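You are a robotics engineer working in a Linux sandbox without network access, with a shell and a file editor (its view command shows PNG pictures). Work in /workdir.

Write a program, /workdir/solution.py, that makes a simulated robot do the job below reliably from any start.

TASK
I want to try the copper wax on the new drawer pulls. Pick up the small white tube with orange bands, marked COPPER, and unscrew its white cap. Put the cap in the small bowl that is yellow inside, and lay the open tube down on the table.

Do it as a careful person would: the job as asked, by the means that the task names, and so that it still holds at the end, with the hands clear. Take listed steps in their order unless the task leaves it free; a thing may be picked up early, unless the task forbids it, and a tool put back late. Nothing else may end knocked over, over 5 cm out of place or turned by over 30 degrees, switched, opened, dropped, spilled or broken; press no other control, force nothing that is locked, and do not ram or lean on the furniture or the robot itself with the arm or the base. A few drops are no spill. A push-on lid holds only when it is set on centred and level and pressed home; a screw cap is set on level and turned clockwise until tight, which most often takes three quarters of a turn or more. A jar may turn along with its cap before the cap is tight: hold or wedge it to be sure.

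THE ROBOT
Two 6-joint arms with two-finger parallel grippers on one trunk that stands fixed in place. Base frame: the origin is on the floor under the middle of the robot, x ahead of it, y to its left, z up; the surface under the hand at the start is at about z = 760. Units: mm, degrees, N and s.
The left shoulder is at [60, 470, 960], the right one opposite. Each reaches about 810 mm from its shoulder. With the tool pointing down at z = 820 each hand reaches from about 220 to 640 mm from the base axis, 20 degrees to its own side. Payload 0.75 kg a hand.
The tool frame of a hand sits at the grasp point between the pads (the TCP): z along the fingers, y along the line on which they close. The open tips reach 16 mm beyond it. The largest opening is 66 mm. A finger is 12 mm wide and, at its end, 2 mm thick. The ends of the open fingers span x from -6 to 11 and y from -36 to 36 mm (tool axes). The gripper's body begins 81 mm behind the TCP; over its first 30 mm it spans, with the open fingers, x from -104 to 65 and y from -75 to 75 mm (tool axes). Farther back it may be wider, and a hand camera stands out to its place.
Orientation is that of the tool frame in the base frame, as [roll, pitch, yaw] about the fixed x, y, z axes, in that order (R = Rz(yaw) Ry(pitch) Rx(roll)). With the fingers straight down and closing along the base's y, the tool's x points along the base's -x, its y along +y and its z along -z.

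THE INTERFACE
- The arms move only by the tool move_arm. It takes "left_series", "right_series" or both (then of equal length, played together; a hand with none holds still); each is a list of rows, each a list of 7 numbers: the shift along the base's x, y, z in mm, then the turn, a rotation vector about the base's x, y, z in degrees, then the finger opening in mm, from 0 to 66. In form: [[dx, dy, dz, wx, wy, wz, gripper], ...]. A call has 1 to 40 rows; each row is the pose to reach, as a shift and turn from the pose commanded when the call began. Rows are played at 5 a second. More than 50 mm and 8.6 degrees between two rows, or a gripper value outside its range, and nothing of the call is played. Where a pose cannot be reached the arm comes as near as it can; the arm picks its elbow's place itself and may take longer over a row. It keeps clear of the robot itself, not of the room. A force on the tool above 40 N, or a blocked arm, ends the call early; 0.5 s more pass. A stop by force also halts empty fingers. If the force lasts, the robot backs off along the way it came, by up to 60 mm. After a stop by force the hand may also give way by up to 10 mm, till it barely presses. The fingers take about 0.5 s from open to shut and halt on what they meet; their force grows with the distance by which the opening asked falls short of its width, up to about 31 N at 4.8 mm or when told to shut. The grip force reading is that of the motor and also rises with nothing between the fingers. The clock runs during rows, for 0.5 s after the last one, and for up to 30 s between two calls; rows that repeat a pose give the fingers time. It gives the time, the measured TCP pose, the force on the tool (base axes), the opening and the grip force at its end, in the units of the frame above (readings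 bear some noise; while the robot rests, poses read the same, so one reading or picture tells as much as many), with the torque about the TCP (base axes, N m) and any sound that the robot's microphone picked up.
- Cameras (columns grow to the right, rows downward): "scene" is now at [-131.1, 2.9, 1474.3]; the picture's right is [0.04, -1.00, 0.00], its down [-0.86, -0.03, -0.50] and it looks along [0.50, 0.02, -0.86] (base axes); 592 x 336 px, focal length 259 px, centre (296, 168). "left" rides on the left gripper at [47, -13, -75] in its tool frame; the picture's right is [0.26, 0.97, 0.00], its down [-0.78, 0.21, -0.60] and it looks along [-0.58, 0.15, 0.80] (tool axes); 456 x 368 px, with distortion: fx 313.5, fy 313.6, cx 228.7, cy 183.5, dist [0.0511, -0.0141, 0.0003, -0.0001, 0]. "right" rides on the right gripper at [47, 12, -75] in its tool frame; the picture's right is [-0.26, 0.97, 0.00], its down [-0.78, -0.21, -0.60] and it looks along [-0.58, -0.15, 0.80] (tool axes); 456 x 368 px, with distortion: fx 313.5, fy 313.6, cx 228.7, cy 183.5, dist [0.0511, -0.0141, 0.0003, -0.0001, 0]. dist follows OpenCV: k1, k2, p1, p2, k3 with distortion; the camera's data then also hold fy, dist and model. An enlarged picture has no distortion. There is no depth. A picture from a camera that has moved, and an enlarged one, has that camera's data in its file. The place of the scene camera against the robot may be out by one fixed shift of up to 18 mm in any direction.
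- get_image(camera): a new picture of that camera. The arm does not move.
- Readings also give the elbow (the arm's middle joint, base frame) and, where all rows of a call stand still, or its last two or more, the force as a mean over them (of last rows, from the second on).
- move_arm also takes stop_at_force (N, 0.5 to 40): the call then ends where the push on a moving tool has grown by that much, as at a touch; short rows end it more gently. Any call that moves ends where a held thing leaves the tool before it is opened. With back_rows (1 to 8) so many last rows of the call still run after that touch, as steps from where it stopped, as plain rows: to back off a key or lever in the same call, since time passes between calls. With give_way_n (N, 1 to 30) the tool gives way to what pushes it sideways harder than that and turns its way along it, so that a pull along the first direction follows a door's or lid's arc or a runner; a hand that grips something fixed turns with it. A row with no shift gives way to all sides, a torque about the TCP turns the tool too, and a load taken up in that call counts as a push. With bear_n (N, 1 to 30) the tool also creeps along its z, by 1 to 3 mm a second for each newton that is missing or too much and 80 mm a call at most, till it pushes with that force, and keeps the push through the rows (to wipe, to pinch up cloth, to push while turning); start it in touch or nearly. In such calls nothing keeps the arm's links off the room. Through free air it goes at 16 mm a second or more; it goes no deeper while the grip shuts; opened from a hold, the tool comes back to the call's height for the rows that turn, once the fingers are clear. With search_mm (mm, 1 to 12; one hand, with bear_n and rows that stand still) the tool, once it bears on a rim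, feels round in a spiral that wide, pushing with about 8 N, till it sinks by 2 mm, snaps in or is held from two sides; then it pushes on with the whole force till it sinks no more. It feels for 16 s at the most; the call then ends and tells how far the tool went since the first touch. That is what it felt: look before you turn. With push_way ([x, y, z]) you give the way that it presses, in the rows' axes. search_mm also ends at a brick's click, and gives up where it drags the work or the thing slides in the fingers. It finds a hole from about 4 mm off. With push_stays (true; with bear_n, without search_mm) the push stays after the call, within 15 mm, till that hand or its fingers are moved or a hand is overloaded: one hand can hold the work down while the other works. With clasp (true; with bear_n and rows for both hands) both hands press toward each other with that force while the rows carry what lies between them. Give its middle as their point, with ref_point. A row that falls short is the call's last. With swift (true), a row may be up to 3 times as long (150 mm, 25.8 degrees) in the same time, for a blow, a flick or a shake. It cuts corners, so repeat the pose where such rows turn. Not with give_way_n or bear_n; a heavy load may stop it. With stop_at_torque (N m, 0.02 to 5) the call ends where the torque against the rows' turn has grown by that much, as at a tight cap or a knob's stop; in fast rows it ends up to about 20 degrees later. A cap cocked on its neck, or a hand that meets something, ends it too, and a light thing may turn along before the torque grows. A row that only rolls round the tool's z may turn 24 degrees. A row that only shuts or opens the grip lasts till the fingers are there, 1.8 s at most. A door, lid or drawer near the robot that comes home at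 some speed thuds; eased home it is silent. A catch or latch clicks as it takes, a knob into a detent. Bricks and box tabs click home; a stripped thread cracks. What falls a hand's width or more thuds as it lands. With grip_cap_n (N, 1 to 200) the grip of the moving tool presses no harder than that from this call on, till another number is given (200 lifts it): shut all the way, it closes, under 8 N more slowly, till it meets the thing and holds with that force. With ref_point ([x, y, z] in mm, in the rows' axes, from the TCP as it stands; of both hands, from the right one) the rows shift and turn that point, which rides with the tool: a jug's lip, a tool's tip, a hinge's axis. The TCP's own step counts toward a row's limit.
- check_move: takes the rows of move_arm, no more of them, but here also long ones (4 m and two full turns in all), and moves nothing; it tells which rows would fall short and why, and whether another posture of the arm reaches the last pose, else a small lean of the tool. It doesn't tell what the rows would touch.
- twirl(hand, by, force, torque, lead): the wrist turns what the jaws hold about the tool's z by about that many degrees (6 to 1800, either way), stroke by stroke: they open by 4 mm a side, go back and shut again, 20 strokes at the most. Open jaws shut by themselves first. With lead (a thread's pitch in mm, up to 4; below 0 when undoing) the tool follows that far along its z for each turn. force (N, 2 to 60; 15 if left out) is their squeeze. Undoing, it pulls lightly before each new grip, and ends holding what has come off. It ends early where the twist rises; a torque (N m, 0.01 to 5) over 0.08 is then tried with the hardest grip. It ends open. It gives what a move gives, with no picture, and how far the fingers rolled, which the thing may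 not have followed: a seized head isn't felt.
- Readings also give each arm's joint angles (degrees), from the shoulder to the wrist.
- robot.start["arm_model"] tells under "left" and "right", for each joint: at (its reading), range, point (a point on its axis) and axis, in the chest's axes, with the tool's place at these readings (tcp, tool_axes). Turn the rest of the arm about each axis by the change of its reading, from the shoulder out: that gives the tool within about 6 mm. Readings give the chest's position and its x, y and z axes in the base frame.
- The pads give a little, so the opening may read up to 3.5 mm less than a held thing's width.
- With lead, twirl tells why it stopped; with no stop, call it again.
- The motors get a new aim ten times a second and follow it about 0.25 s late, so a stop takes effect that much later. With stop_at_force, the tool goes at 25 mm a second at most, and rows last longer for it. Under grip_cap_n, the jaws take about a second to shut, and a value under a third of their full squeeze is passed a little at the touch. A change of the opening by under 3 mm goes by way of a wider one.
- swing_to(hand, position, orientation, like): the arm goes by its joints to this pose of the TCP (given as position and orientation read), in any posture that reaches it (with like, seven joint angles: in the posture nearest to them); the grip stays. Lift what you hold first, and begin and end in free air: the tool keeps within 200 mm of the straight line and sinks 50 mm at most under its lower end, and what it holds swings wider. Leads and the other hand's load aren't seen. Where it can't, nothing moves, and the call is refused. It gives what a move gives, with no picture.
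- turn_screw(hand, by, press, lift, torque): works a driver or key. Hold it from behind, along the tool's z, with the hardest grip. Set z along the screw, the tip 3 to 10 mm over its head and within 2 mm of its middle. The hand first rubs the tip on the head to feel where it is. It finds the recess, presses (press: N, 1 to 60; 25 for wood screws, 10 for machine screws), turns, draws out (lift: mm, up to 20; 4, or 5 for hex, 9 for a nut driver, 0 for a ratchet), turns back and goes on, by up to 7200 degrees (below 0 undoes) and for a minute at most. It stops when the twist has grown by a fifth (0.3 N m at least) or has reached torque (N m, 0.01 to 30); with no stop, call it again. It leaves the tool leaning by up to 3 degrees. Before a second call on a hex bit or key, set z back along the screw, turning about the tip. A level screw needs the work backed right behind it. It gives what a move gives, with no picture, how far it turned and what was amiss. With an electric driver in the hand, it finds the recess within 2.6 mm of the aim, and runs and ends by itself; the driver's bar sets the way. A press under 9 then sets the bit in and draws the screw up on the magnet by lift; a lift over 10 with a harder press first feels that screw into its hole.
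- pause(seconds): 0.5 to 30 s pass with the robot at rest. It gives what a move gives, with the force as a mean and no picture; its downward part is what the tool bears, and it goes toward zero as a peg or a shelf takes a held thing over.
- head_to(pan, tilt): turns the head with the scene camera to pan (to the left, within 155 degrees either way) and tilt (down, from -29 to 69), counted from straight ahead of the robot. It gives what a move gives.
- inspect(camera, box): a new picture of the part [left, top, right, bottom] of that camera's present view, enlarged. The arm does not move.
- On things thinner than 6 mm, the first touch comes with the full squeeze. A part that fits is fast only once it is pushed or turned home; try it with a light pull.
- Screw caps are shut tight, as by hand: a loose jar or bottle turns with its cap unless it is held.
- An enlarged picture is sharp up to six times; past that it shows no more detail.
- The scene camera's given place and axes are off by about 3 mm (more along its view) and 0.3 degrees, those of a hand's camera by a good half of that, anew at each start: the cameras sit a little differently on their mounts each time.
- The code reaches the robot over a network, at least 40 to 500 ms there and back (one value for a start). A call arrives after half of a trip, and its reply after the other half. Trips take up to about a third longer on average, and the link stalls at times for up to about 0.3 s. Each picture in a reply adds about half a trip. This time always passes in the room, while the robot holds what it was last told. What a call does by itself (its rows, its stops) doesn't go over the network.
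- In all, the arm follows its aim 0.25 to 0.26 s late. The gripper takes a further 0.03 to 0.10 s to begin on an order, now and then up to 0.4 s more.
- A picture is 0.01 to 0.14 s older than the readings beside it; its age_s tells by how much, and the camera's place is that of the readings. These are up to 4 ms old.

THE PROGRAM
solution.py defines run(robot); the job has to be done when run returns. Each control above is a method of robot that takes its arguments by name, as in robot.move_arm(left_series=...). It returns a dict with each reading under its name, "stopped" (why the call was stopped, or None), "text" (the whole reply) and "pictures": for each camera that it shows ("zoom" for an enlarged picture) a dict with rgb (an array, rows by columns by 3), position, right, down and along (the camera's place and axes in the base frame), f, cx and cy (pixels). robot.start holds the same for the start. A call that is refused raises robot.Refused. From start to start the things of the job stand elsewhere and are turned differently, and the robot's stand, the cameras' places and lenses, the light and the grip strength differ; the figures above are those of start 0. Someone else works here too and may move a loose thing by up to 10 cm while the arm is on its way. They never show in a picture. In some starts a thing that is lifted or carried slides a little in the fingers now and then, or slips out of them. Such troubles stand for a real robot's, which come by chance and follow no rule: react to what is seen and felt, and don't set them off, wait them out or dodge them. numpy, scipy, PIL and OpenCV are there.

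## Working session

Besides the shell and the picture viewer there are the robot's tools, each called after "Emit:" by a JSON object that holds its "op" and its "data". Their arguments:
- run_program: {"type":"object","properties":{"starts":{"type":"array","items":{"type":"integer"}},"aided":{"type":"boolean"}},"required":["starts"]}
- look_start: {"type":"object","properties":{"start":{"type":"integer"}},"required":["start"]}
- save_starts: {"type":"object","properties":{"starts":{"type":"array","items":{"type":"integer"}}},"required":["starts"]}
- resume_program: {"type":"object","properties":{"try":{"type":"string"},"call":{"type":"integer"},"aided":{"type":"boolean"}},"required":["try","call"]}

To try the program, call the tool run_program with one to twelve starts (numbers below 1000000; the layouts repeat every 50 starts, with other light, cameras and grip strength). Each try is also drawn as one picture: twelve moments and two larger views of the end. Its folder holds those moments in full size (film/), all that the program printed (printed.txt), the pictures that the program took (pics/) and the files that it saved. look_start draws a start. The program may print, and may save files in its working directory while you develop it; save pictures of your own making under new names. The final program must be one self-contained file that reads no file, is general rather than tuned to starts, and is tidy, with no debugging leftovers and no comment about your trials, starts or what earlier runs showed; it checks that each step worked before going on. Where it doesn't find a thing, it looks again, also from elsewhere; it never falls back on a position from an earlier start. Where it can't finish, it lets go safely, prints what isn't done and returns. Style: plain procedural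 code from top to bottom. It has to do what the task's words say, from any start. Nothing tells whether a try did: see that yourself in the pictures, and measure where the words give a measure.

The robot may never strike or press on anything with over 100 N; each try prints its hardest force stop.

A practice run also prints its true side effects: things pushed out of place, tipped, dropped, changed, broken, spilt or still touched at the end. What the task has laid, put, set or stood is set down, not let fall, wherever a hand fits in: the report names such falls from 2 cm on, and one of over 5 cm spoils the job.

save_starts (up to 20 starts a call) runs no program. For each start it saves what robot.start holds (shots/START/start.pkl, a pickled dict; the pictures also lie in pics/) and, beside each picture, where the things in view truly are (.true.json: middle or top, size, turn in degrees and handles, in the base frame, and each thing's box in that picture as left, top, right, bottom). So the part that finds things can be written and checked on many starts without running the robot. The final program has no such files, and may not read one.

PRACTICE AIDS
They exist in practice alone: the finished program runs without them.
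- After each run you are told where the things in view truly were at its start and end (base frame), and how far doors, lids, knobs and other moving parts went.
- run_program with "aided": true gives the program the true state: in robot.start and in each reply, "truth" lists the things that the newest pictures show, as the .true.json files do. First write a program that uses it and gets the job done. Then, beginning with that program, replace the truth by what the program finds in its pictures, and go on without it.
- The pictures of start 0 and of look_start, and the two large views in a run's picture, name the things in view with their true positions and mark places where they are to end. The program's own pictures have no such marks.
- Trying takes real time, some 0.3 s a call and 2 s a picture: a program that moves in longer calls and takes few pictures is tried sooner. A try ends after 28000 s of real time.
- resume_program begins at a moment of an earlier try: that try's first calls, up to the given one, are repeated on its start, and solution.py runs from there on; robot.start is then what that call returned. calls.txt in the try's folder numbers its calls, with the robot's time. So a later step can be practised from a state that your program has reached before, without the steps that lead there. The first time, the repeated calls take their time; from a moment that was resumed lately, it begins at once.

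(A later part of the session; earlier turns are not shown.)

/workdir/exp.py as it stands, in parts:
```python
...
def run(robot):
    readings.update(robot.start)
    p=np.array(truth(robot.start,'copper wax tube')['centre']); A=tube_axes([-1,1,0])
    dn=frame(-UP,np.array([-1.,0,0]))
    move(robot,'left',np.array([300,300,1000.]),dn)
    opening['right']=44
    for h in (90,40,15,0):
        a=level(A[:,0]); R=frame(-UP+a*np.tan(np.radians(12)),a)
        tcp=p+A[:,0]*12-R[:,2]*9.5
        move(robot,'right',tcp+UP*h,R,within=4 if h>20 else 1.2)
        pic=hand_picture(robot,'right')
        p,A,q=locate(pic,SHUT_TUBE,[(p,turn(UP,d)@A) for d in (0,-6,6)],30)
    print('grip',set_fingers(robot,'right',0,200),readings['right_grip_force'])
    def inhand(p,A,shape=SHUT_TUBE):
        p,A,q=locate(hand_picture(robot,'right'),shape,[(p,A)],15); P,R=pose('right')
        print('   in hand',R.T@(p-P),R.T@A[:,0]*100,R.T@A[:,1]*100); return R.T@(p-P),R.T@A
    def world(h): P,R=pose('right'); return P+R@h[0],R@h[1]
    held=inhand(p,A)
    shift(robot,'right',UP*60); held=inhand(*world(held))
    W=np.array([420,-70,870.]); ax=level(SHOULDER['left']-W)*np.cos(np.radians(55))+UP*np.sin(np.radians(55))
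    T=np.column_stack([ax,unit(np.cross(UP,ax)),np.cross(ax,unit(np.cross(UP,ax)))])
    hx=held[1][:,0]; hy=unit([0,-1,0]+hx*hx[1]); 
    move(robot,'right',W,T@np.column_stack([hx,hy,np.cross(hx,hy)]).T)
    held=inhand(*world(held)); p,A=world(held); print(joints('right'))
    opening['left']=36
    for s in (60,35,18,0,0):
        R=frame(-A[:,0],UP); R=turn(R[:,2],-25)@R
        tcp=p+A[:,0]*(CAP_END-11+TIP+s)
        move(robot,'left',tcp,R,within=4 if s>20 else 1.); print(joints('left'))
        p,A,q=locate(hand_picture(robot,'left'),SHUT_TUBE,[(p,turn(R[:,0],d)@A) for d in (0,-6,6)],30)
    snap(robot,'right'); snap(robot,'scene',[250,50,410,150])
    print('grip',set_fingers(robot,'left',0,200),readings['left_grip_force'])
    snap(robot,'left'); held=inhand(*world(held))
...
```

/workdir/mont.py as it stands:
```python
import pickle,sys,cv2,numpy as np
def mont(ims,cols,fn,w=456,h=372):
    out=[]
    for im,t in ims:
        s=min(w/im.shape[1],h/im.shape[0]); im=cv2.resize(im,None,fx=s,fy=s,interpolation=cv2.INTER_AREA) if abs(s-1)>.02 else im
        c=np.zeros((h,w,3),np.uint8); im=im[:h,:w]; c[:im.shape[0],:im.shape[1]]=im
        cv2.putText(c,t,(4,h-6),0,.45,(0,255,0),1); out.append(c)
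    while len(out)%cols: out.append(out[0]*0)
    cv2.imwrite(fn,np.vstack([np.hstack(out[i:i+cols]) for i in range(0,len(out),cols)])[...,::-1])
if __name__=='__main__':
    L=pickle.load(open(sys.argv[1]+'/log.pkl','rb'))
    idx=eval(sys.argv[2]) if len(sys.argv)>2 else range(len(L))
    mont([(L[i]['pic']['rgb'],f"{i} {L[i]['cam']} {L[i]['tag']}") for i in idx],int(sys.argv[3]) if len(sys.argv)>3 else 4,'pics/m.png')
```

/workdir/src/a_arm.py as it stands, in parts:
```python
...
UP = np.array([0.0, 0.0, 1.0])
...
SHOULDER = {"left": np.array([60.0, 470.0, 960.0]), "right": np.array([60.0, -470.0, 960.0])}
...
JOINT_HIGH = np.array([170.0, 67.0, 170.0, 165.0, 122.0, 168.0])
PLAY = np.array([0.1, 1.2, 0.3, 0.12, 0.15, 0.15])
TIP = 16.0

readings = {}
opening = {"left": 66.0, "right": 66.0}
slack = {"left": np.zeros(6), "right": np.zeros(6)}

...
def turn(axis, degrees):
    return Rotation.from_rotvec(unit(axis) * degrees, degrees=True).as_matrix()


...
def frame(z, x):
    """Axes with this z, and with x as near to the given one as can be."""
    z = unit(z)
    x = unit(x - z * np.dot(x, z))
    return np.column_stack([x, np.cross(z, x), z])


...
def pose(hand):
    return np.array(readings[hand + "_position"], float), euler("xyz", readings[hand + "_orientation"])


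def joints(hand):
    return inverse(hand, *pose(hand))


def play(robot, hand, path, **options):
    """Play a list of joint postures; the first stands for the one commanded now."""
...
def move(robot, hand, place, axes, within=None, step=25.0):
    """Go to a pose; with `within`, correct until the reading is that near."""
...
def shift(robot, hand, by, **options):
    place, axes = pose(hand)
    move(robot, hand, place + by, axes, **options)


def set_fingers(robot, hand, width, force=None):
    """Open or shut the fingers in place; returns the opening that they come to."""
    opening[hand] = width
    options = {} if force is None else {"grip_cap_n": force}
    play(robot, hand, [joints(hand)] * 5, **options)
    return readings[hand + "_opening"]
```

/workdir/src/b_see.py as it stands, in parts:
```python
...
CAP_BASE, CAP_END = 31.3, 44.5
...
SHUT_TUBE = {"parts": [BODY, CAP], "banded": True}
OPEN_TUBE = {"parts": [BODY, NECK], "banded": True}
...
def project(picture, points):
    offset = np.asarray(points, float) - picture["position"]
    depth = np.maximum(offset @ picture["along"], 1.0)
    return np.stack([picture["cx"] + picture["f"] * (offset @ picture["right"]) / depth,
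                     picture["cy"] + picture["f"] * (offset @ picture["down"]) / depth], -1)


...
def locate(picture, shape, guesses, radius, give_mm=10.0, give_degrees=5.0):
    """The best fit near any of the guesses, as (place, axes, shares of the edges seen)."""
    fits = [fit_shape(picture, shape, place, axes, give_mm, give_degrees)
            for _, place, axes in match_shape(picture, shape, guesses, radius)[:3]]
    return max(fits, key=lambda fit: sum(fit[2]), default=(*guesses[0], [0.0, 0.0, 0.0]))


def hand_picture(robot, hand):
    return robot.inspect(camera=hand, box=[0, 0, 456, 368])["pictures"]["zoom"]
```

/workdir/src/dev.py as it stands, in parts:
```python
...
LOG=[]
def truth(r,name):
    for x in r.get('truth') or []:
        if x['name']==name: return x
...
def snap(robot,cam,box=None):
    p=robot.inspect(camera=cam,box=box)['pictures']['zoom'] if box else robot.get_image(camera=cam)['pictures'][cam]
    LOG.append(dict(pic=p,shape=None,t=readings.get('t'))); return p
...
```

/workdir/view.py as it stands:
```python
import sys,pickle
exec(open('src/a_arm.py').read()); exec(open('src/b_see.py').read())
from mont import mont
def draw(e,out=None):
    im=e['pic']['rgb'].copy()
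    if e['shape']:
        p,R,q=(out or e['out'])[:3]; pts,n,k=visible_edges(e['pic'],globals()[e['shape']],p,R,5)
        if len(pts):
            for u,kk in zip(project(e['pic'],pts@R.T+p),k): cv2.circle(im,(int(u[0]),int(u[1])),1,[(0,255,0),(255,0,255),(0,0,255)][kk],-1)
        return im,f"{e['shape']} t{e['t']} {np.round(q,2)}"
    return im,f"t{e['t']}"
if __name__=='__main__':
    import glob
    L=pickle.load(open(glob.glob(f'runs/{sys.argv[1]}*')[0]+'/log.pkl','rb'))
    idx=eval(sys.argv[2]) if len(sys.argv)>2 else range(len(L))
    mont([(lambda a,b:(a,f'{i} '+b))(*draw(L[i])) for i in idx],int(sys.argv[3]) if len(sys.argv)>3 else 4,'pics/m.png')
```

View /workdir/pics/m.png

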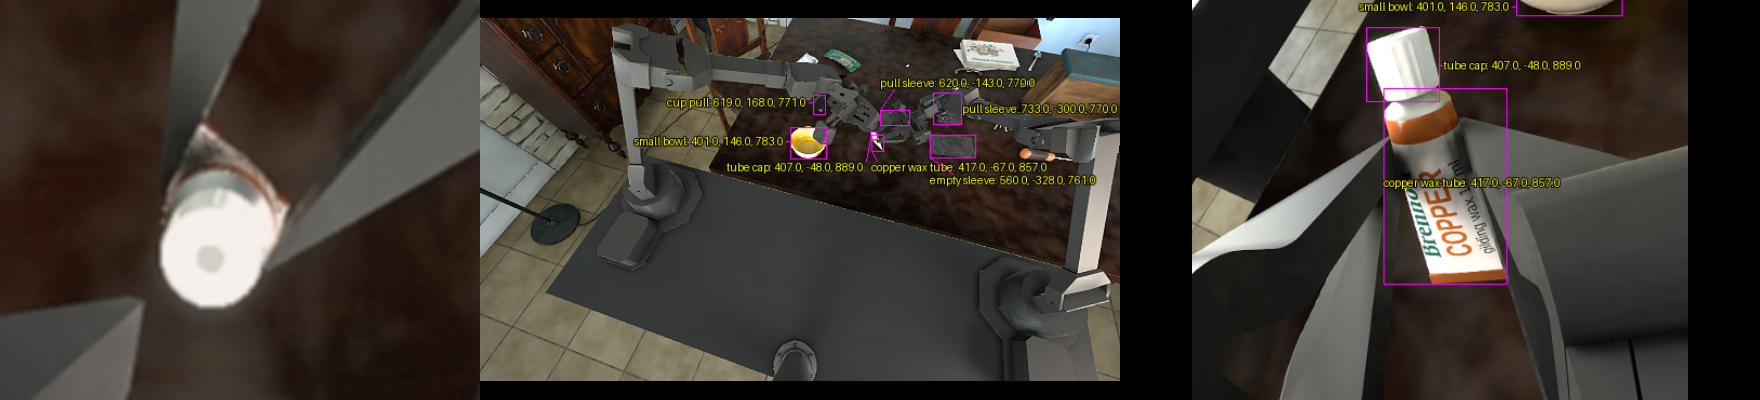

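```bash
cd /workdir; python3 - <<'E'
s=open('src/b_see.py').read()
s=s[:s.index('def hand_picture')]+'''def note_cameras(start):
    """Keep each camera's lens and, for the hands' cameras, its place and axes in the tool frame."""
    for name, picture in start["pictures"].items():
        cameras[name] = dict(picture)
        if name in SHOULDER:
            place, axes = pose(name)
            cameras[name].update({key: axes.T @ picture[key] for key in ("right", "down", "along")})
            cameras[name]["position"] = axes.T @ (picture["position"] - place)


def camera_now(name):
    camera = dict(cameras[name])
    if name in SHOULDER:
        place, axes = pose(name)
        camera.update({key: axes @ camera[key] for key in ("right", "down", "along")})
        camera["position"] = place + axes @ camera["position"]
    return camera


def close_up(robot, name, shape, place, axes, margin):
    """An enlarged picture of where the shape is expected, with `margin` mm round it."""
    camera = camera_now(name)
    pixels = project(camera, np.vstack(shape["parts"]) @ axes.T + place)
    size = np.array(camera["rgb"].shape[1::-1])
    room = margin * camera["f"] / np.linalg.norm(place - camera["position"])
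    half = size / 2 * np.clip(((np.ptp(pixels, axis=0) + 2 * room) / size).max(), 1 / 6, 1)
    middle = np.clip((pixels.min(0) + pixels.max(0)) / 2, half, size - half)
    box = [int(round(v)) for v in (*(middle - half), *(middle + half))]
    return robot.inspect(camera=name, box=box)["pictures"]["zoom"]

'''
open('src/b_see.py','w').write(s)
s=open('src/a_arm.py').read().replace('readings = {}\n','readings = {}\ncameras = {}\n'); open('src/a_arm.py','w').write(s)
s=open('exp.py').read()
i=s.index("    opening['left']=36"); 
s=s[:i].replace("readings.update(robot.start)","readings.update(robot.start); note_cameras(robot.start)").replace("hand_picture(robot,'right')","close_up(robot,'right',SHUT_TUBE,p,A,20)")+'''    opening['left']=44
    p0,A0=p,A
    for s,tilt,roll,off in ((45,18,-35,0),(25,18,-35,0),(25,0,-35,25),(25,0,-35,0),(25,0,-90,25),(25,0,-180,25),(25,-18,-180,0),(25,0,-180,0)):
        R=frame(-A0[:,0],UP); R=turn(R[:,1],-abs(tilt) if tilt>0 else abs(tilt))@R; R=turn(R[:,2],roll)@R
        tcp=p0+A0[:,0]*CAP_END-R[:,2]*(-11+TIP+s)+R[:,0]*off
        try: move(robot,'left',tcp,R); print(joints('left'))
        except Trouble as e: print(e); continue
        pic=close_up(robot,'left',SHUT_TUBE,p0,A0,22); c=p0+A0[:,0]*35
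        G=[turn(A0[:,1],d)@turn(A0[:,2],e) for d in (0,-5,5,-10,10) for e in (0,-5,5,-10,10)]
        p,A,q=locate(pic,SHUT_TUBE,[(c+g@(p0-c),g@A0) for g in G],30)
        print('   cap',p+A[:,0]*37.9)
    r=robot.get_image(camera='right'); print(truth(r,'tube cap'),truth(r,'copper wax tube'))
'''
s=s.replace("W=np.array([420,-70,870.])","W=np.array([410,-50,865.])")
open('exp.py','w').write(s)
E
cat src/a_arm.py src/b_see.py exp.py src/dev.py > solution.py
```

```text
(no output)
```

Emit:
{"op": "run_program", "data": {"starts": [36], "aided": true}}

```text
start 36: the program ran to its end; ended at 87 s after 41 calls; force stops 0; side effects: copper tube is still touched; picture: runs/010_start36/film.png
truly, at the start (base frame, mm): copper wax tube middle [412.0, -73.0, 767.0], turned -135.0 degrees; small bowl middle [401.0, 146.0, 783.0], turned -87.0 degrees; tube cap middle [385.0, -47.0, 772.0], turned -135.0 degrees; empty sleeve middle [560.0, -328.0, 761.0]; wrapped cup pull middle [622.0, -154.0, 772.0], turned 100.0 degrees; pull sleeve middle [620.0, -143.0, 770.0]; cup pull middle [619.0, 168.0, 771.0], turned 10.0 degrees; wrapped cup pull middle [630.0, 43.0, 772.0], turned -110.0 degrees; pull sleeve middle [627.0, 32.0, 770.0]; pull sleeve middle [733.0, -300.0, 770.0]; wrapped cup pull middle [744.0, -296.0, 772.0], turned -165.0 degrees
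truly, at the end (base frame, mm): copper wax tube middle [408.0, -49.0, 849.0], turned -154.0 degrees; small bowl middle [401.0, 146.0, 783.0], turned -87.0 degrees; tube cap middle [398.0, -30.0, 880.0], turned -154.0 degrees; pull sleeve middle [620.0, -143.0, 770.0]; pull sleeve middle [627.0, 32.0, 770.0]; wrapped cup pull middle [622.0, -154.0, 772.0], turned 100.0 degrees; wrapped cup pull middle [630.0, 43.0, 772.0], turned -110.0 degrees; cup pull middle [619.0, 168.0, 771.0], turned 10.0 degrees; empty sleeve middle [560.0, -328.0, 761.0]; pull sleeve middle [733.0, -300.0, 770.0]; wrapped cup pull middle [744.0, -296.0, 772.0], turned -165.0 degrees; cup pull middle [686.0, 259.0, 771.0], turned -168.0 degrees; machine screw middle [758.0, 192.0, 764.0], turned -142.0 degrees; machine screw middle [752.0, 195.0, 764.0], turned 37.0 degrees; screw bag middle [758.0, 192.0, 764.0]
 0.5] q [ 70. 100. 100.] 0.3s
   in hand [-11.5  -2.4   9.3] [99.6  1.2  9. ] [ -0.  -99.1  13.6]
[31.8 47.6 72.2 62.7 75.8 62.7]
t54 left [387. -14. 936.] err [  2.1  -1.6 -16.6] [ 1.6  1.6 -0.6] F [-12.7, 18.5, -2.1] open 44.1 0.1 calls 2
[  55.5   39.2   58.8    1.2   66.6 -147.7]
  see 7 SHUT_TUBE [410.6 -39.6 847.3] ax [-23.  47.  85.] d [ 1.9  9.1 -5.2] q [ 57. 100.  65.] 1.7s
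   cap [401.9 -21.7 879.6]
t59 left [390. -19. 917.] err [ 1.6 -2.5 -3.4] [-0.   0.  -0.2] F [7.8, -9.4, 4.2] open 44.1 0.1 calls 1
[  55.8   39.3   60.3    0.7   62.7 -147. ]
  see 8 SHUT_TUBE [410.3 -40.2 846.7] ax [-23.  47.  85.] d [ 1.6  8.5 -5.9] q [ 58. 100.  69.] 1.4s
   cap [401.6 -22.3 878.9]
t63 left [406. -18. 925.] err [ -2.    0.7 -16.2] [ 1.2  0.7 -0.1] F [12.9, -18.5, -1.2] open 44.1 0.1 calls 1
[  54.1   31.1   80.8    3.4   33.9 -150.6]
  see 9 SHUT_TUBE [410.8 -41.8 843.8] ax [-23.  48.  85.] d [ 2.1  6.8 -8.7] q [ 55. 100.  95.] 1.9s
   cap [402.1 -23.6 875.9]
t67 left [385. -12. 913.] err [ 0.5  0.7 -0.4] [-0.4 -0.1 -0. ] F [12.6, -17.2, -2.1] open 44.1 0.1 calls 1
[  55.5   27.3   87.3    2.7   29.4 -148.9]
  see 10 SHUT_TUBE [410.6 -41.1 843.8] ax [-22.  48.  85.] d [ 2.   7.5 -8.7] q [ 32. 100.  90.] 1.7s
   cap [402.3 -23.  876. ]
t73 left [406.   1. 913.] err [-2.8  2.  -3.3] [ 1.6 -0.1  0.6] F [-10.9, 14.9, 0.3] open 44.1 0.0 calls 1
[ 53.2  27.8  86.4   2.5  31.5 -95.6]
  see 11 SHUT_TUBE [411.1 -42.7 844.1] ax [-23.  50.  84.] d [ 2.5  6.  -8.4] q [ 60. 100. 100.] 1.6s
   cap [402.4 -23.9 875.9]
t80 left [374.   5. 898.] err [ 2.  -0.9  2.2] [ 2.2 -0.   1.1] F [11.0, -14.8, -4.4] open 44.1 0.0 calls 1
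[56.1 25.9 91.3 -1.9 29.   0.8]
  see 12 SHUT_TUBE [414.  -42.1 841.5] ax [-24.  48.  85.] d [  5.4   6.6 -11. ] q [90. 95. 87.] 1.4s
   cap [405.1 -24.  873.6]
t80 left [382.  -6. 906.] err [-5.4 10.6 -5.7] [17.3  9.8  1.3] F [11.0, -14.8, -4.4] open 44.1 0.0 calls 0
the left hand cannot reach [382.  -6. 906.]
t83 left [385. -12. 913.] err [-4.1  0.7 -4.1] [0.3 0.4 0.1] F [-10.7, 15.1, -1.2] open 44.1 0.0 calls 1
[56.  27.4 87.5  1.8 29.9 -2.6]
  see 13 SHUT_TUBE [413.  -42.3 843. ] ax [-26.  49.  83.] d [ 4.3  6.4 -9.5] q [ 88. 100.  96.] 1.7s
   cap [403.3 -23.7 874.7]
{'name': 'tube cap', 'centre': [398.0, -30.0, 880.0], 'size': [15.0, 15.0, 14.0], 'yaw': -154.0, 'tilt': 35, 'foot_top_z': [870.0, 890.0]} {'name': 'copper wax tube', 'centre': [408.0, -49.0, 849.0], 'size': [28.0, 19.0, 78.0], 'yaw': -154.0, 'tilt': 35, 'foot_top_z': [811.0, 887.0]}
```

```bash
cd /workdir; python3 view.py 010 "range(6,14)"
```

```text
(no output)
```

View /workdir/pics/m.png

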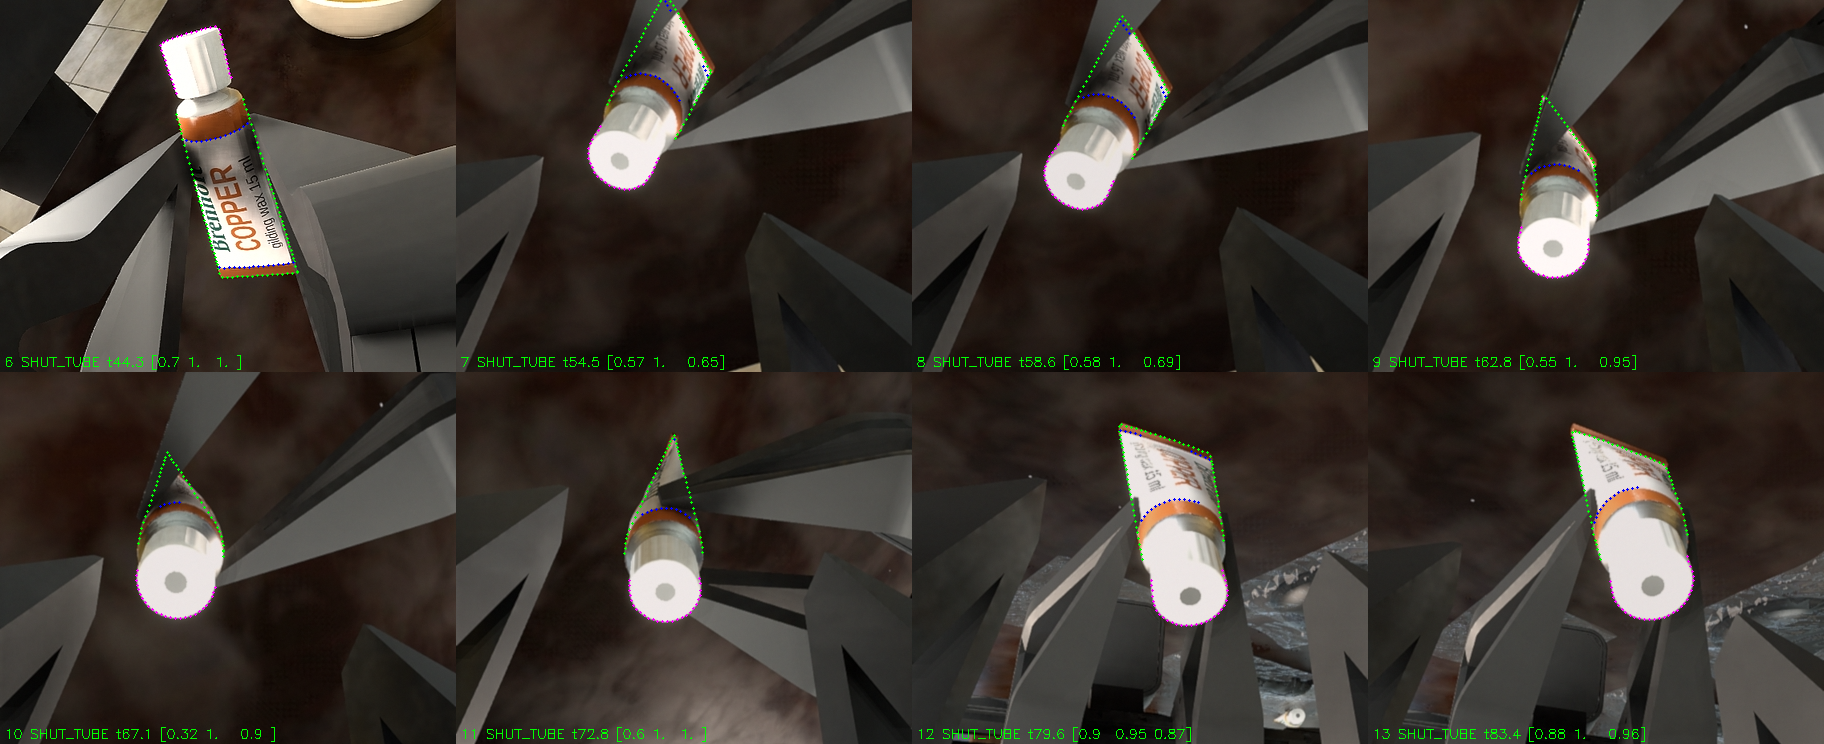

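```bash
cd /workdir; python3 - <<'E'
s=open('exp.py').read()
i=s.index("    opening['left']=44"); 
s=s[:i]+'''    opening['left']=36
    for s,off in ((35,25),(16,0),(0,0)):
        R=frame(-A[:,0],-UP)
        tcp=p+A[:,0]*(CAP_END-11+TIP+s)+R[:,0]*off
        move(robot,'left',tcp,R,within=4 if s>20 else 1.); print(joints('left'))
        pic=close_up(robot,'left',SHUT_TUBE,p,A,22 if off else 10); c=p+A[:,0]*35
        k=(0,-5,5,-10,10) if off else (0,)
        G=[turn(A[:,1],d)@turn(A[:,2],e) for d in k for e in k]
        p,A,q=locate(pic,SHUT_TUBE,[(c+g@(p-c),g@A) for g in G],30,10,5 if off else .5)
        P,R=pose('left'); print('   cap in left',R.T@(p+A[:,0]*37.9-P),R.T@A[:,0]*100)
    print('grip',set_fingers(robot,'left',0,200),readings['left_grip_force'])
    snap(robot,'left'); held=inhand(*world(held))
    for k in range(3):
        r=robot.twirl(hand='left',by=-720,force=25,lead=-1.5); readings.update(r); print(r['text'])
        snap(robot,'left'); snap(robot,'right')
        if r['left_opening']<17: break
    if r['left_opening']<17:
        shift(robot,'left',-pose('left')[1][:,2]*30,step=4)
        snap(robot,'left'); held=inhand(*world(held),OPEN_TUBE)
'''
open('exp.py','w').write(s)
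E
sed -i 's/PLAY = np.array(\[0.1, 1.2,/PLAY = np.array([0.1, 1.4,/' src/a_arm.py
cat src/a_arm.py src/b_see.py exp.py src/dev.py > solution.py
```

```text
(no output)
```

Emit:
{"op": "run_program", "data": {"starts": [36], "aided": true}}

```text
start 36: the program crashed; ended at 126 s after 47 calls; force stops 0; side effects: copper tube is still touched; copper tube/cap is still touched; picture: runs/011_start36/film.png
truly, at the start (base frame, mm): copper wax tube middle [412.0, -73.0, 767.0], turned -135.0 degrees; small bowl middle [401.0, 146.0, 783.0], turned -87.0 degrees; tube cap middle [385.0, -47.0, 772.0], turned -135.0 degrees; empty sleeve middle [560.0, -328.0, 761.0]; wrapped cup pull middle [622.0, -154.0, 772.0], turned 100.0 degrees; pull sleeve middle [620.0, -143.0, 770.0]; cup pull middle [619.0, 168.0, 771.0], turned 10.0 degrees; wrapped cup pull middle [630.0, 43.0, 772.0], turned -110.0 degrees; pull sleeve middle [627.0, 32.0, 770.0]; pull sleeve middle [733.0, -300.0, 770.0]; wrapped cup pull middle [744.0, -296.0, 772.0], turned -165.0 degrees
truly, at the end (base frame, mm): copper wax tube middle [410.0, -51.0, 848.0], turned -152.0 degrees; small bowl middle [401.0, 146.0, 783.0], turned -87.0 degrees; tube cap middle [400.0, -31.0, 880.0], turned 18.0 degrees; pull sleeve middle [627.0, 32.0, 770.0]; cup pull middle [619.0, 168.0, 771.0], turned 10.0 degrees; empty sleeve middle [560.0, -328.0, 761.0]
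.9  81.1   9.9  36.1 -17.7]
  see 8 SHUT_TUBE [412.6 -44.6 843.6] ax [-23.  48.  85.] d [-1.9 -0.8  0.9] q [ 77. 100.   0.] 0.3s
   cap in left [-1.8 -0.9 25.3] [   0.8    0.  -100. ]
t73 left [401. -21. 885.] err [-0.   0.4  0.4] [ 0.1  0.  -0.1] F [8.2, -12.3, -5.9] open 35.9 0.0 calls 5
[ 53.2  34.   79.6  10.2  35.1 -17.6]
  see 9 SHUT_TUBE [413.2 -46.5 841.7] ax [-23.  47.  85.] d [ 0.5 -1.9 -1.9] q [77. 94. 89.] 0.3s
   cap in left [-1.2 -0.5 14.7] [  -0.9   -0.1 -100. ]
grip 13.9 33.0
  see 11 SHUT_TUBE [408.  -52.1 847. ] ax [-30.  49.  82.] d [-0.  -0.1  0.5] q [ 75.  65. 100.] 0.6s
   in hand [-10.6  -2.5   5.3] [99.6  0.7  8.9] [  0.1 -99.8   7. ]
t: 124.8
left_position: [395.1, -16.5, 876.3]
left_orientation: [165.2, -30.4, -41.2]
left_wrist_force: [3.1, -7.2, 0.9]
left_moment: [-0.04, -0.16, 0.03]
left_opening: 13.1
left_grip_force: 21.9
left_joint angles: [52.4, 33.6, 0.0, 82.9, 17.1, 32.1, 175.2]
left_elbow: [193.1, 298.6, 1175.6]
right_position: [410.8, -50.5, 858.6]
right_orientation: [-178.9, -59.8, 121.8]
right_wrist_force: [0.6, 1.6, -1.3]
right_moment: [-0.13, -0.1, -0.09]
right_opening: 20.4
right_grip_force: 32.6
right_joint angles: [31.7, 48.8, 0.0, 72.0, 62.9, 76.1, 62.8]
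right_elbow: [284.3, -332.0, 1113.3]
chest position: [0.1, -0.1, 960.0]
chest axes: [[1.0, 0.0, 0.0], [0.0, 1.0, 0.0], [0.0, 0.0, 1.0]]
head pan, tilt: [17.0, 63.1]
fingers rolled: -173.0
strokes: 5
stopped: the arm has no room for the strokes
t125 left [389.  -1. 901.] err [  6.  -15.4 -25. ] [0. 0. 0.] F [3.1, -7.2, 0.9] open 13.1 21.9 calls 0
Traceback (most recent call last):
  File "solution.py", line 426, in run
    try: _run(robot)
         ~~~~^^^^^^^
  File "solution.py", line 391, in run
    shift(robot,'left',-pose('left')[1][:,2]*30,step=4)
    ~~~~~^^^^^^^^^^^^^^^^^^^^^^^^^^^^^^^^^^^^^^^^^^^^^^
  File "solution.py", line 146, in shift
    move(robot, hand, place + by, axes, **options)
    ~~~~^^^^^^^^^^^^^^^^^^^^^^^^^^^^^^^^^^^^^^^^^^
  File "solution.py", line 414, in move
    try: _move(robot,hand,place,axes,*a,**k)
         ~~~~~^^^^^^^^^^^^^^^^^^^^^^^^^^^^^^
  File "solution.py", line 135, in move
    raise Trouble("the %s hand cannot reach %s" % (hand, np.round(place)))
<run_path>.Trouble: the left hand cannot reach [389.  -1. 901.]
```

```bash
cd /workdir; cut -c1-170 runs/011*/printed.txt | sed -n 14,26p; tail -14 runs/011*/calls.txt | tr '\n' ';'; python3 view.py 011 "range(7,14)"
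```

```text
  see 5 SHUT_TUBE [409.5 -73.1 831.1] ax [-73.  67.  13.] d [-0.   0.3  0.3] q [ 77. 100.  95.] 0.2s
   in hand [-11.4  -2.7   5.3] [99.6  1.9  9. ] [  1.1 -99.6   8.5]
t44 right [410. -50. 865.] err [ 0.8  1.4 -1.6] [-0.9  0.2 -1.5] F [1.2, 2.8, 3.6] open 20.4 33.0 calls 1
  see 6 SHUT_TUBE [409.2 -50.5 851.1] ax [-31.  49.  81.] d [-0.   0.6  0.2] q [ 74. 100.  98.] 0.2s
   in hand [-10.9  -2.4   5.6] [99.6  1.   8.8] [  0.4 -99.8   6.4]
[31.9 48.3 71.7 62.6 76.1 62.9]
t52 left [372.   8. 905.] err [ 1.4 -1.5  2.1] [-0.2 -0.4  0.2] F [7.7, -8.3, -5.0] open 35.9 0.2 calls 3
[55.6 24.  93.8  1.9 26.3 -3.3]
  see 7 SHUT_TUBE [414.5 -43.8 842.7] ax [-23.  48.  85.] d [ 5.3  6.7 -8.4] q [ 80. 100.  85.] 1.8s
   cap in left [-17.    9.6  52.7] [ -7.1   6.3 -99.6]
t64 left [399. -13. 898.] err [-1.1  0.1 -2.1] [ 0.2  0.  -0.4] F [2.0, -2.7, 5.5] open 35.9 0.0 calls 5
[ 53.   31.9  81.1   9.9  36.1 -17.7]
  see 8 SHUT_TUBE [412.6 -44.6 843.6] ax [-23.  48.  85.] d [-1.9 -0.8  0.9] q [ 77. 100.   0.] 0.3s
34 63.5 s move_arm;35 64.0 s inspect;36 66.2 s move_arm;37 68.0 s move_arm;38 69.8 s move_arm;39 71.5 s move_arm;40 73.3 s move_arm;41 73.7 s inspect;42 76.2 s move_arm;43 76.6 s get_image;44 77.3 s inspect;45 124.8 s twirl;46 125.3 s get_image;47 125.9 s get_image;
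```

View /workdir/pics/m.png

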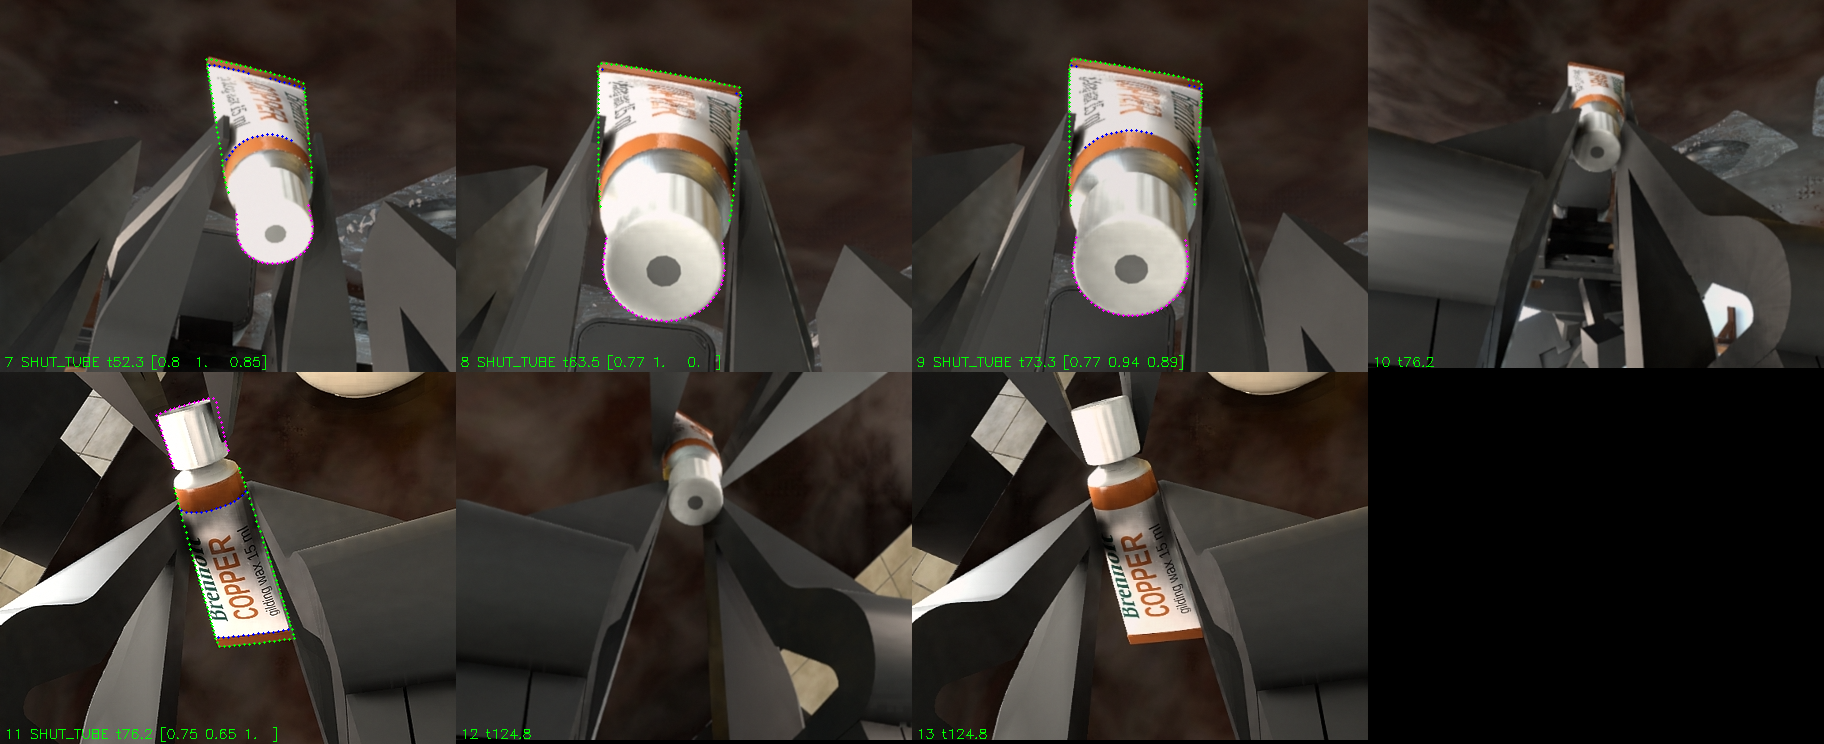

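```bash
cd /workdir; cut -c1-170 runs/011*/printed.txt | sed -n 4,12p; cat > exp2.py <<'E'
def run(robot):
    print(robot.start.keys())
    r=robot.pause(seconds=.5); readings.update(r); opening.update(left=0,right=0)
    def rep(tag):
        r=robot.get_image(camera='right'); LOG.append(dict(pic=r['pictures']['right'],shape=None,t=tag)); c=truth(r,'tube cap'); t=truth(r,'copper wax tube')
        print(tag,'L',pose('left')[0],joints('left')[5].round(),'R',pose('right')[0],readings['left_opening'],readings['right_opening'],'F',readings['left_wrist_force'],readings['left_moment'],c and (c['centre'],c['yaw'],c['tilt']),t and (t['centre'],t['yaw'],t['tilt']))
    def roll(to):
        while abs(joints('left')[5]-to)>4:
            q=joints('left'); d=np.clip(to-q[5],-170,170); n=int(abs(d)/12)+1
            play(robot,'left',[q+[0,0,0,0,0,d*k/n] for k in range(n+1)]+[q+[0,0,0,0,0,d]])
    rep('start'); 
    for k in range(4):
        roll(0); roll(160); rep('rolled')
        P,R=pose('left'); P2=pose('right')[0]
        shift(robot,'left',-R[:,2]*6,step=2); rep('pulled')
        gap=(pose('right')[0]-P2-pose('left')[0]+P)@R[:,2]; print('gap',gap)
        if gap>4:
            shift(robot,'left',-R[:,2]*25,step=5); rep('off'); snap(robot,'left'); snap(robot,'right',[130,0,330,160]); break
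        move(robot,'left',P,R); set_fingers(robot,'left',28); roll(-160); set_fingers(robot,'left',0); rep('regrip')
E
cat src/a_arm.py src/b_see.py exp2.py src/dev.py > solution.py
```

```text
t13 right [406. -63. 821.] err [-1.3 -1.2 -2.3] [-0.   0.3 -0.4] F [4.6, 1.8, 4.6] open 43.9 0.2 calls 1
  see 1 SHUT_TUBE [411.8 -71.  769.2] ax [-75.  66.  12.] d [-1.5 -1.  -0.8] q [100. 100.  95.] 0.6s
t23 right [404. -64. 795.] err [-0.8 -0.8 -2.2] [-0.3  0.3 -0.1] F [-13.5, -14.4, 1.8] open 43.9 0.0 calls 5
  see 2 SHUT_TUBE [411.2 -71.6 768.6] ax [-75.  66.  12.] d [-0.5 -0.6 -0.6] q [100. 100. 100.] 0.7s
t33 right [404. -65. 779.] err [-1.2 -0.8 -2.5] [-0.2  0.5 -0.2] F [-4.3, -4.3, 2.7] open 43.9 0.0 calls 5
  see 3 SHUT_TUBE [410.4 -71.9 768.7] ax [-75.  66.  12.] d [-0.8 -0.3  0.2] q [100. 100. 100.] 0.5s
grip 20.4 32.4
  see 4 SHUT_TUBE [407.9 -74.9 768.3] ax [-73.  67.  13.] d [-2.6 -3.1 -0.4] q [ 75. 100.  95.] 0.4s
   in hand [-11.7  -2.9   5.5] [99.6  1.7  8.6] [  1.  -99.7   8.3]
```

Emit:
{"op": "resume_program", "data": {"try": "011_start36", "call": 42, "aided": true}}

```text
start 36: the program crashed; ended at 172 s after 47 calls; force stops 0; side effects: copper tube is still touched; picture: runs/012_start36/film.png
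truly, at the start (base frame, mm): copper wax tube middle [412.0, -73.0, 767.0], turned -135.0 degrees; small bowl middle [401.0, 146.0, 783.0], turned -87.0 degrees; tube cap middle [385.0, -47.0, 772.0], turned -135.0 degrees; empty sleeve middle [560.0, -328.0, 761.0]; wrapped cup pull middle [622.0, -154.0, 772.0], turned 100.0 degrees; pull sleeve middle [620.0, -143.0, 770.0]; cup pull middle [619.0, 168.0, 771.0], turned 10.0 degrees; wrapped cup pull middle [630.0, 43.0, 772.0], turned -110.0 degrees; pull sleeve middle [627.0, 32.0, 770.0]; pull sleeve middle [733.0, -300.0, 770.0]; wrapped cup pull middle [744.0, -296.0, 772.0], turned -165.0 degrees
truly, at the end (base frame, mm): copper wax tube middle [409.0, -51.0, 846.0], turned -153.0 degrees; small bowl middle [401.0, 146.0, 783.0], turned -87.0 degrees; tube cap middle [399.0, -30.0, 876.0], turned 31.0 degrees; pull sleeve middle [627.0, 32.0, 770.0]; wrapped cup pull middle [630.0, 43.0, 772.0], turned -110.0 degrees; cup pull middle [619.0, 168.0, 771.0], turned 10.0 degrees; empty sleeve middle [560.0, -328.0, 761.0]; cup pull middle [686.0, 259.0, 771.0], turned -168.0 degrees; machine screw middle [758.0, 192.0, 764.0], turned -142.0 degrees; machine screw middle [752.0, 195.0, 764.0], turned 37.0 degrees; screw bag middle [758.0, 192.0, 764.0]
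ft hand out of reach, approached as far as the arm can: row 6 (row 6: the arm is stretched; short by 2.0 mm and 7.0 degrees)']
   !! None ['left hand out of reach, approached as far as the arm can: row 7 (row 7: the arm is stretched; short by 2.0 mm and 7.0 degrees)']
regrip L [396.5 -11.7 898.2] -160.0 R [409.5 -50.  856.3] 0.0 20.1 F [6.6, -9.7, -3.6] [0.29, 0.32, -0.05] ([399.0, -29.0, 877.0], 31.0, 38) ([409.0, -51.0, 846.0], -153.0, 38)
   !! None ['left hand out of reach, approached as far as the arm can: row 4 (row 4: the arm is stretched; short by 2.0 mm and 11.0 degrees)']
   !! None ['left hand out of reach, approached as far as the arm can: row 5 (row 5: the arm is stretched; short by 2.0 mm and 8.0 degrees)']
   !! None ['left hand out of reach, approached as far as the arm can: row 5 (row 5: the arm is stretched; short by 2.0 mm and 11.0 degrees)']
   !! None ['left hand out of reach, approached as far as the arm can: row 2 (row 2: the arm is stretched; short by 2.0 mm and 8.0 degrees)']
   !! None ['left hand out of reach, approached as far as the arm can: row 5 (row 5: the arm is stretched; short by 2.0 mm and 4.0 degrees)']
   !! None ['left hand out of reach, approached as far as the arm can: row 6 (row 6: the arm is stretched; short by 2.0 mm and 8.0 degrees)']
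rolled L [391.5   0.  897.2] 160.0 R [409.2 -50.3 856. ] 0.0 20.1 F [-1.7, 3.8, -7.1] [-0.43, -0.21, -0.09] ([399.0, -30.0, 876.0], 31.0, 38) ([409.0, -51.0, 846.0], -153.0, 38)
t171 left [391.  -1. 903.] err [ 0.   0.6 -6. ] [0. 0. 0.] F [-1.7, 3.8, -7.1] open 0.0 25.7 calls 0
Traceback (most recent call last):
  File "solution.py", line 399, in run
    try: _run(robot)
         ~~~~^^^^^^^
  File "solution.py", line 361, in run
    shift(robot,'left',-R[:,2]*6,step=2); rep('pulled')
    ~~~~~^^^^^^^^^^^^^^^^^^^^^^^^^^^^^^^
  File "solution.py", line 146, in shift
    move(robot, hand, place + by, axes, **options)
    ~~~~^^^^^^^^^^^^^^^^^^^^^^^^^^^^^^^^^^^^^^^^^^
  File "solution.py", line 387, in move
    try: _move(robot,hand,place,axes,*a,**k)
         ~~~~~^^^^^^^^^^^^^^^^^^^^^^^^^^^^^^
  File "solution.py", line 135, in move
    raise Trouble("the %s hand cannot reach %s" % (hand, np.round(place)))
<run_path>.Trouble: the left hand cannot reach [391.  -1. 903.]
```

```bash
cd /workdir; grep -v '!!' runs/012*/printed.txt | cut -c1-230 | head -12;  grep '!!' runs/012*/printed.txt | cut -c1-170 | head -3; tail -47 runs/012*/calls.txt | head -22| tr '\n' ';'; python3 view.py 012 "range(4)"
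```

```text
dict_keys(['stopped', 'text', 't', 'left_position', 'left_orientation', 'left_wrist_force', 'left_mean force', 'left_moment', 'left_opening', 'left_grip_force', 'left_joint angles', 'left_elbow', 'right_position', 'right_orientati
start L [400.2 -20.  885.5] -17.0 R [410.  -50.  859.4] 13.9 20.5 F [6.3, -10.0, -1.2] [0.02, 0.0, 0.03] ([400.0, -31.0, 881.0], -151.0, 35) ([410.0, -50.0, 849.0], -151.0, 34)
rolled L [399.1 -17.3 893. ] 162.0 R [408.1 -45.2 863.5] 13.9 20.5 F [-12.4, 16.8, -8.1] [-0.23, -0.3, -0.04] ([398.0, -27.0, 887.0], 26.0, 31) ([407.0, -45.0, 853.0], -151.0, 31)
t84 left [398. -15. 898.] err [ 0.9 -2.4 -5.2] [-0.   0.3  0.3] F [1.8, -3.4, -8.5] open 13.9 33.2 calls 1
pulled L [398.8 -17.3 893.2] 163.0 R [407.8 -45.1 863.7] 13.9 20.5 F [1.8, -3.4, -8.5] [-0.33, -0.33, -0.04] ([398.0, -27.0, 887.0], 26.0, 31) ([407.0, -45.0, 853.0], -151.0, 31)
gap -0.03953405821804948
t86 left [399. -17. 893.] err [-0.4  0.1  0.4] [0.1 0.3 0.2] F [-0.9, -1.8, -9.2] open 13.9 33.6 calls 1
regrip L [403.  -17.2 912.1] -161.0 R [409.2 -49.5 859.4] 0.0 20.5 F [-11.8, 16.3, -1.0] [-0.2, -0.09, 0.02] ([399.0, -32.0, 882.0], 26.0, 32) ([409.0, -50.0, 849.0], -151.0, 32)
rolled L [401.1 -18.2 912.3] 160.0 R [409.2 -49.9 858.5] 0.0 20.5 F [-7.8, 10.1, -0.8] [-0.08, -0.1, -0.01] ([399.0, -32.0, 881.0], 26.0, 32) ([409.0, -50.0, 848.0], -151.0, 32)
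t110 left [401. -17. 918.] err [-0.2 -0.4 -6.4] [0.3 0.2 0.2] F [1.4, -4.2, 0.1] open 0.0 25.6 calls 1
pulled L [400.4 -17.  911.7] 161.0 R [409.2 -49.7 858.4] 0.0 20.5 F [1.4, -4.2, 0.1] [-0.17, -0.17, 0.05] ([399.0, -32.0, 881.0], 26.0, 32) ([409.0, -50.0, 848.0], -151.0, 32)
gap -0.15773792185696453
   !! None ['left hand out of reach, approached as far as the arm can: row 2 (row 2: the arm is stretched; short by 2.0 mm and 4.0 degrees)']
   !! None ['left hand out of reach, approached as far as the arm can: row 6 (row 6: the arm is stretched; short by 2.0 mm and 7.0 degrees)']
   !! None ['left hand out of reach, approached as far as the arm can: row 7 (row 7: the arm is stretched; short by 2.0 mm and 7.0 degrees)']
43 74.9 s pause;44 75.4 s get_image;45 77.1 s move_arm;46 81.1 s move_arm;47 81.6 s get_image;48 84.0 s move_arm;49 84.4 s get_image;50 86.4 s move_arm;51 89.2 s move_arm;52 93.3 s move_arm;53 97.1 s move_arm;54 99.0 s move_arm;55 99.5 s get_image;56 103.7 s move_arm;57 107.6 s move_arm;58 108.1 s get_image;59 110.4 s move_arm;60 110.9 s get_image;61 112.8 s move_arm;62 115.2 s move_arm;63 119.3 s move_arm;64 123.1 s move_arm;
```

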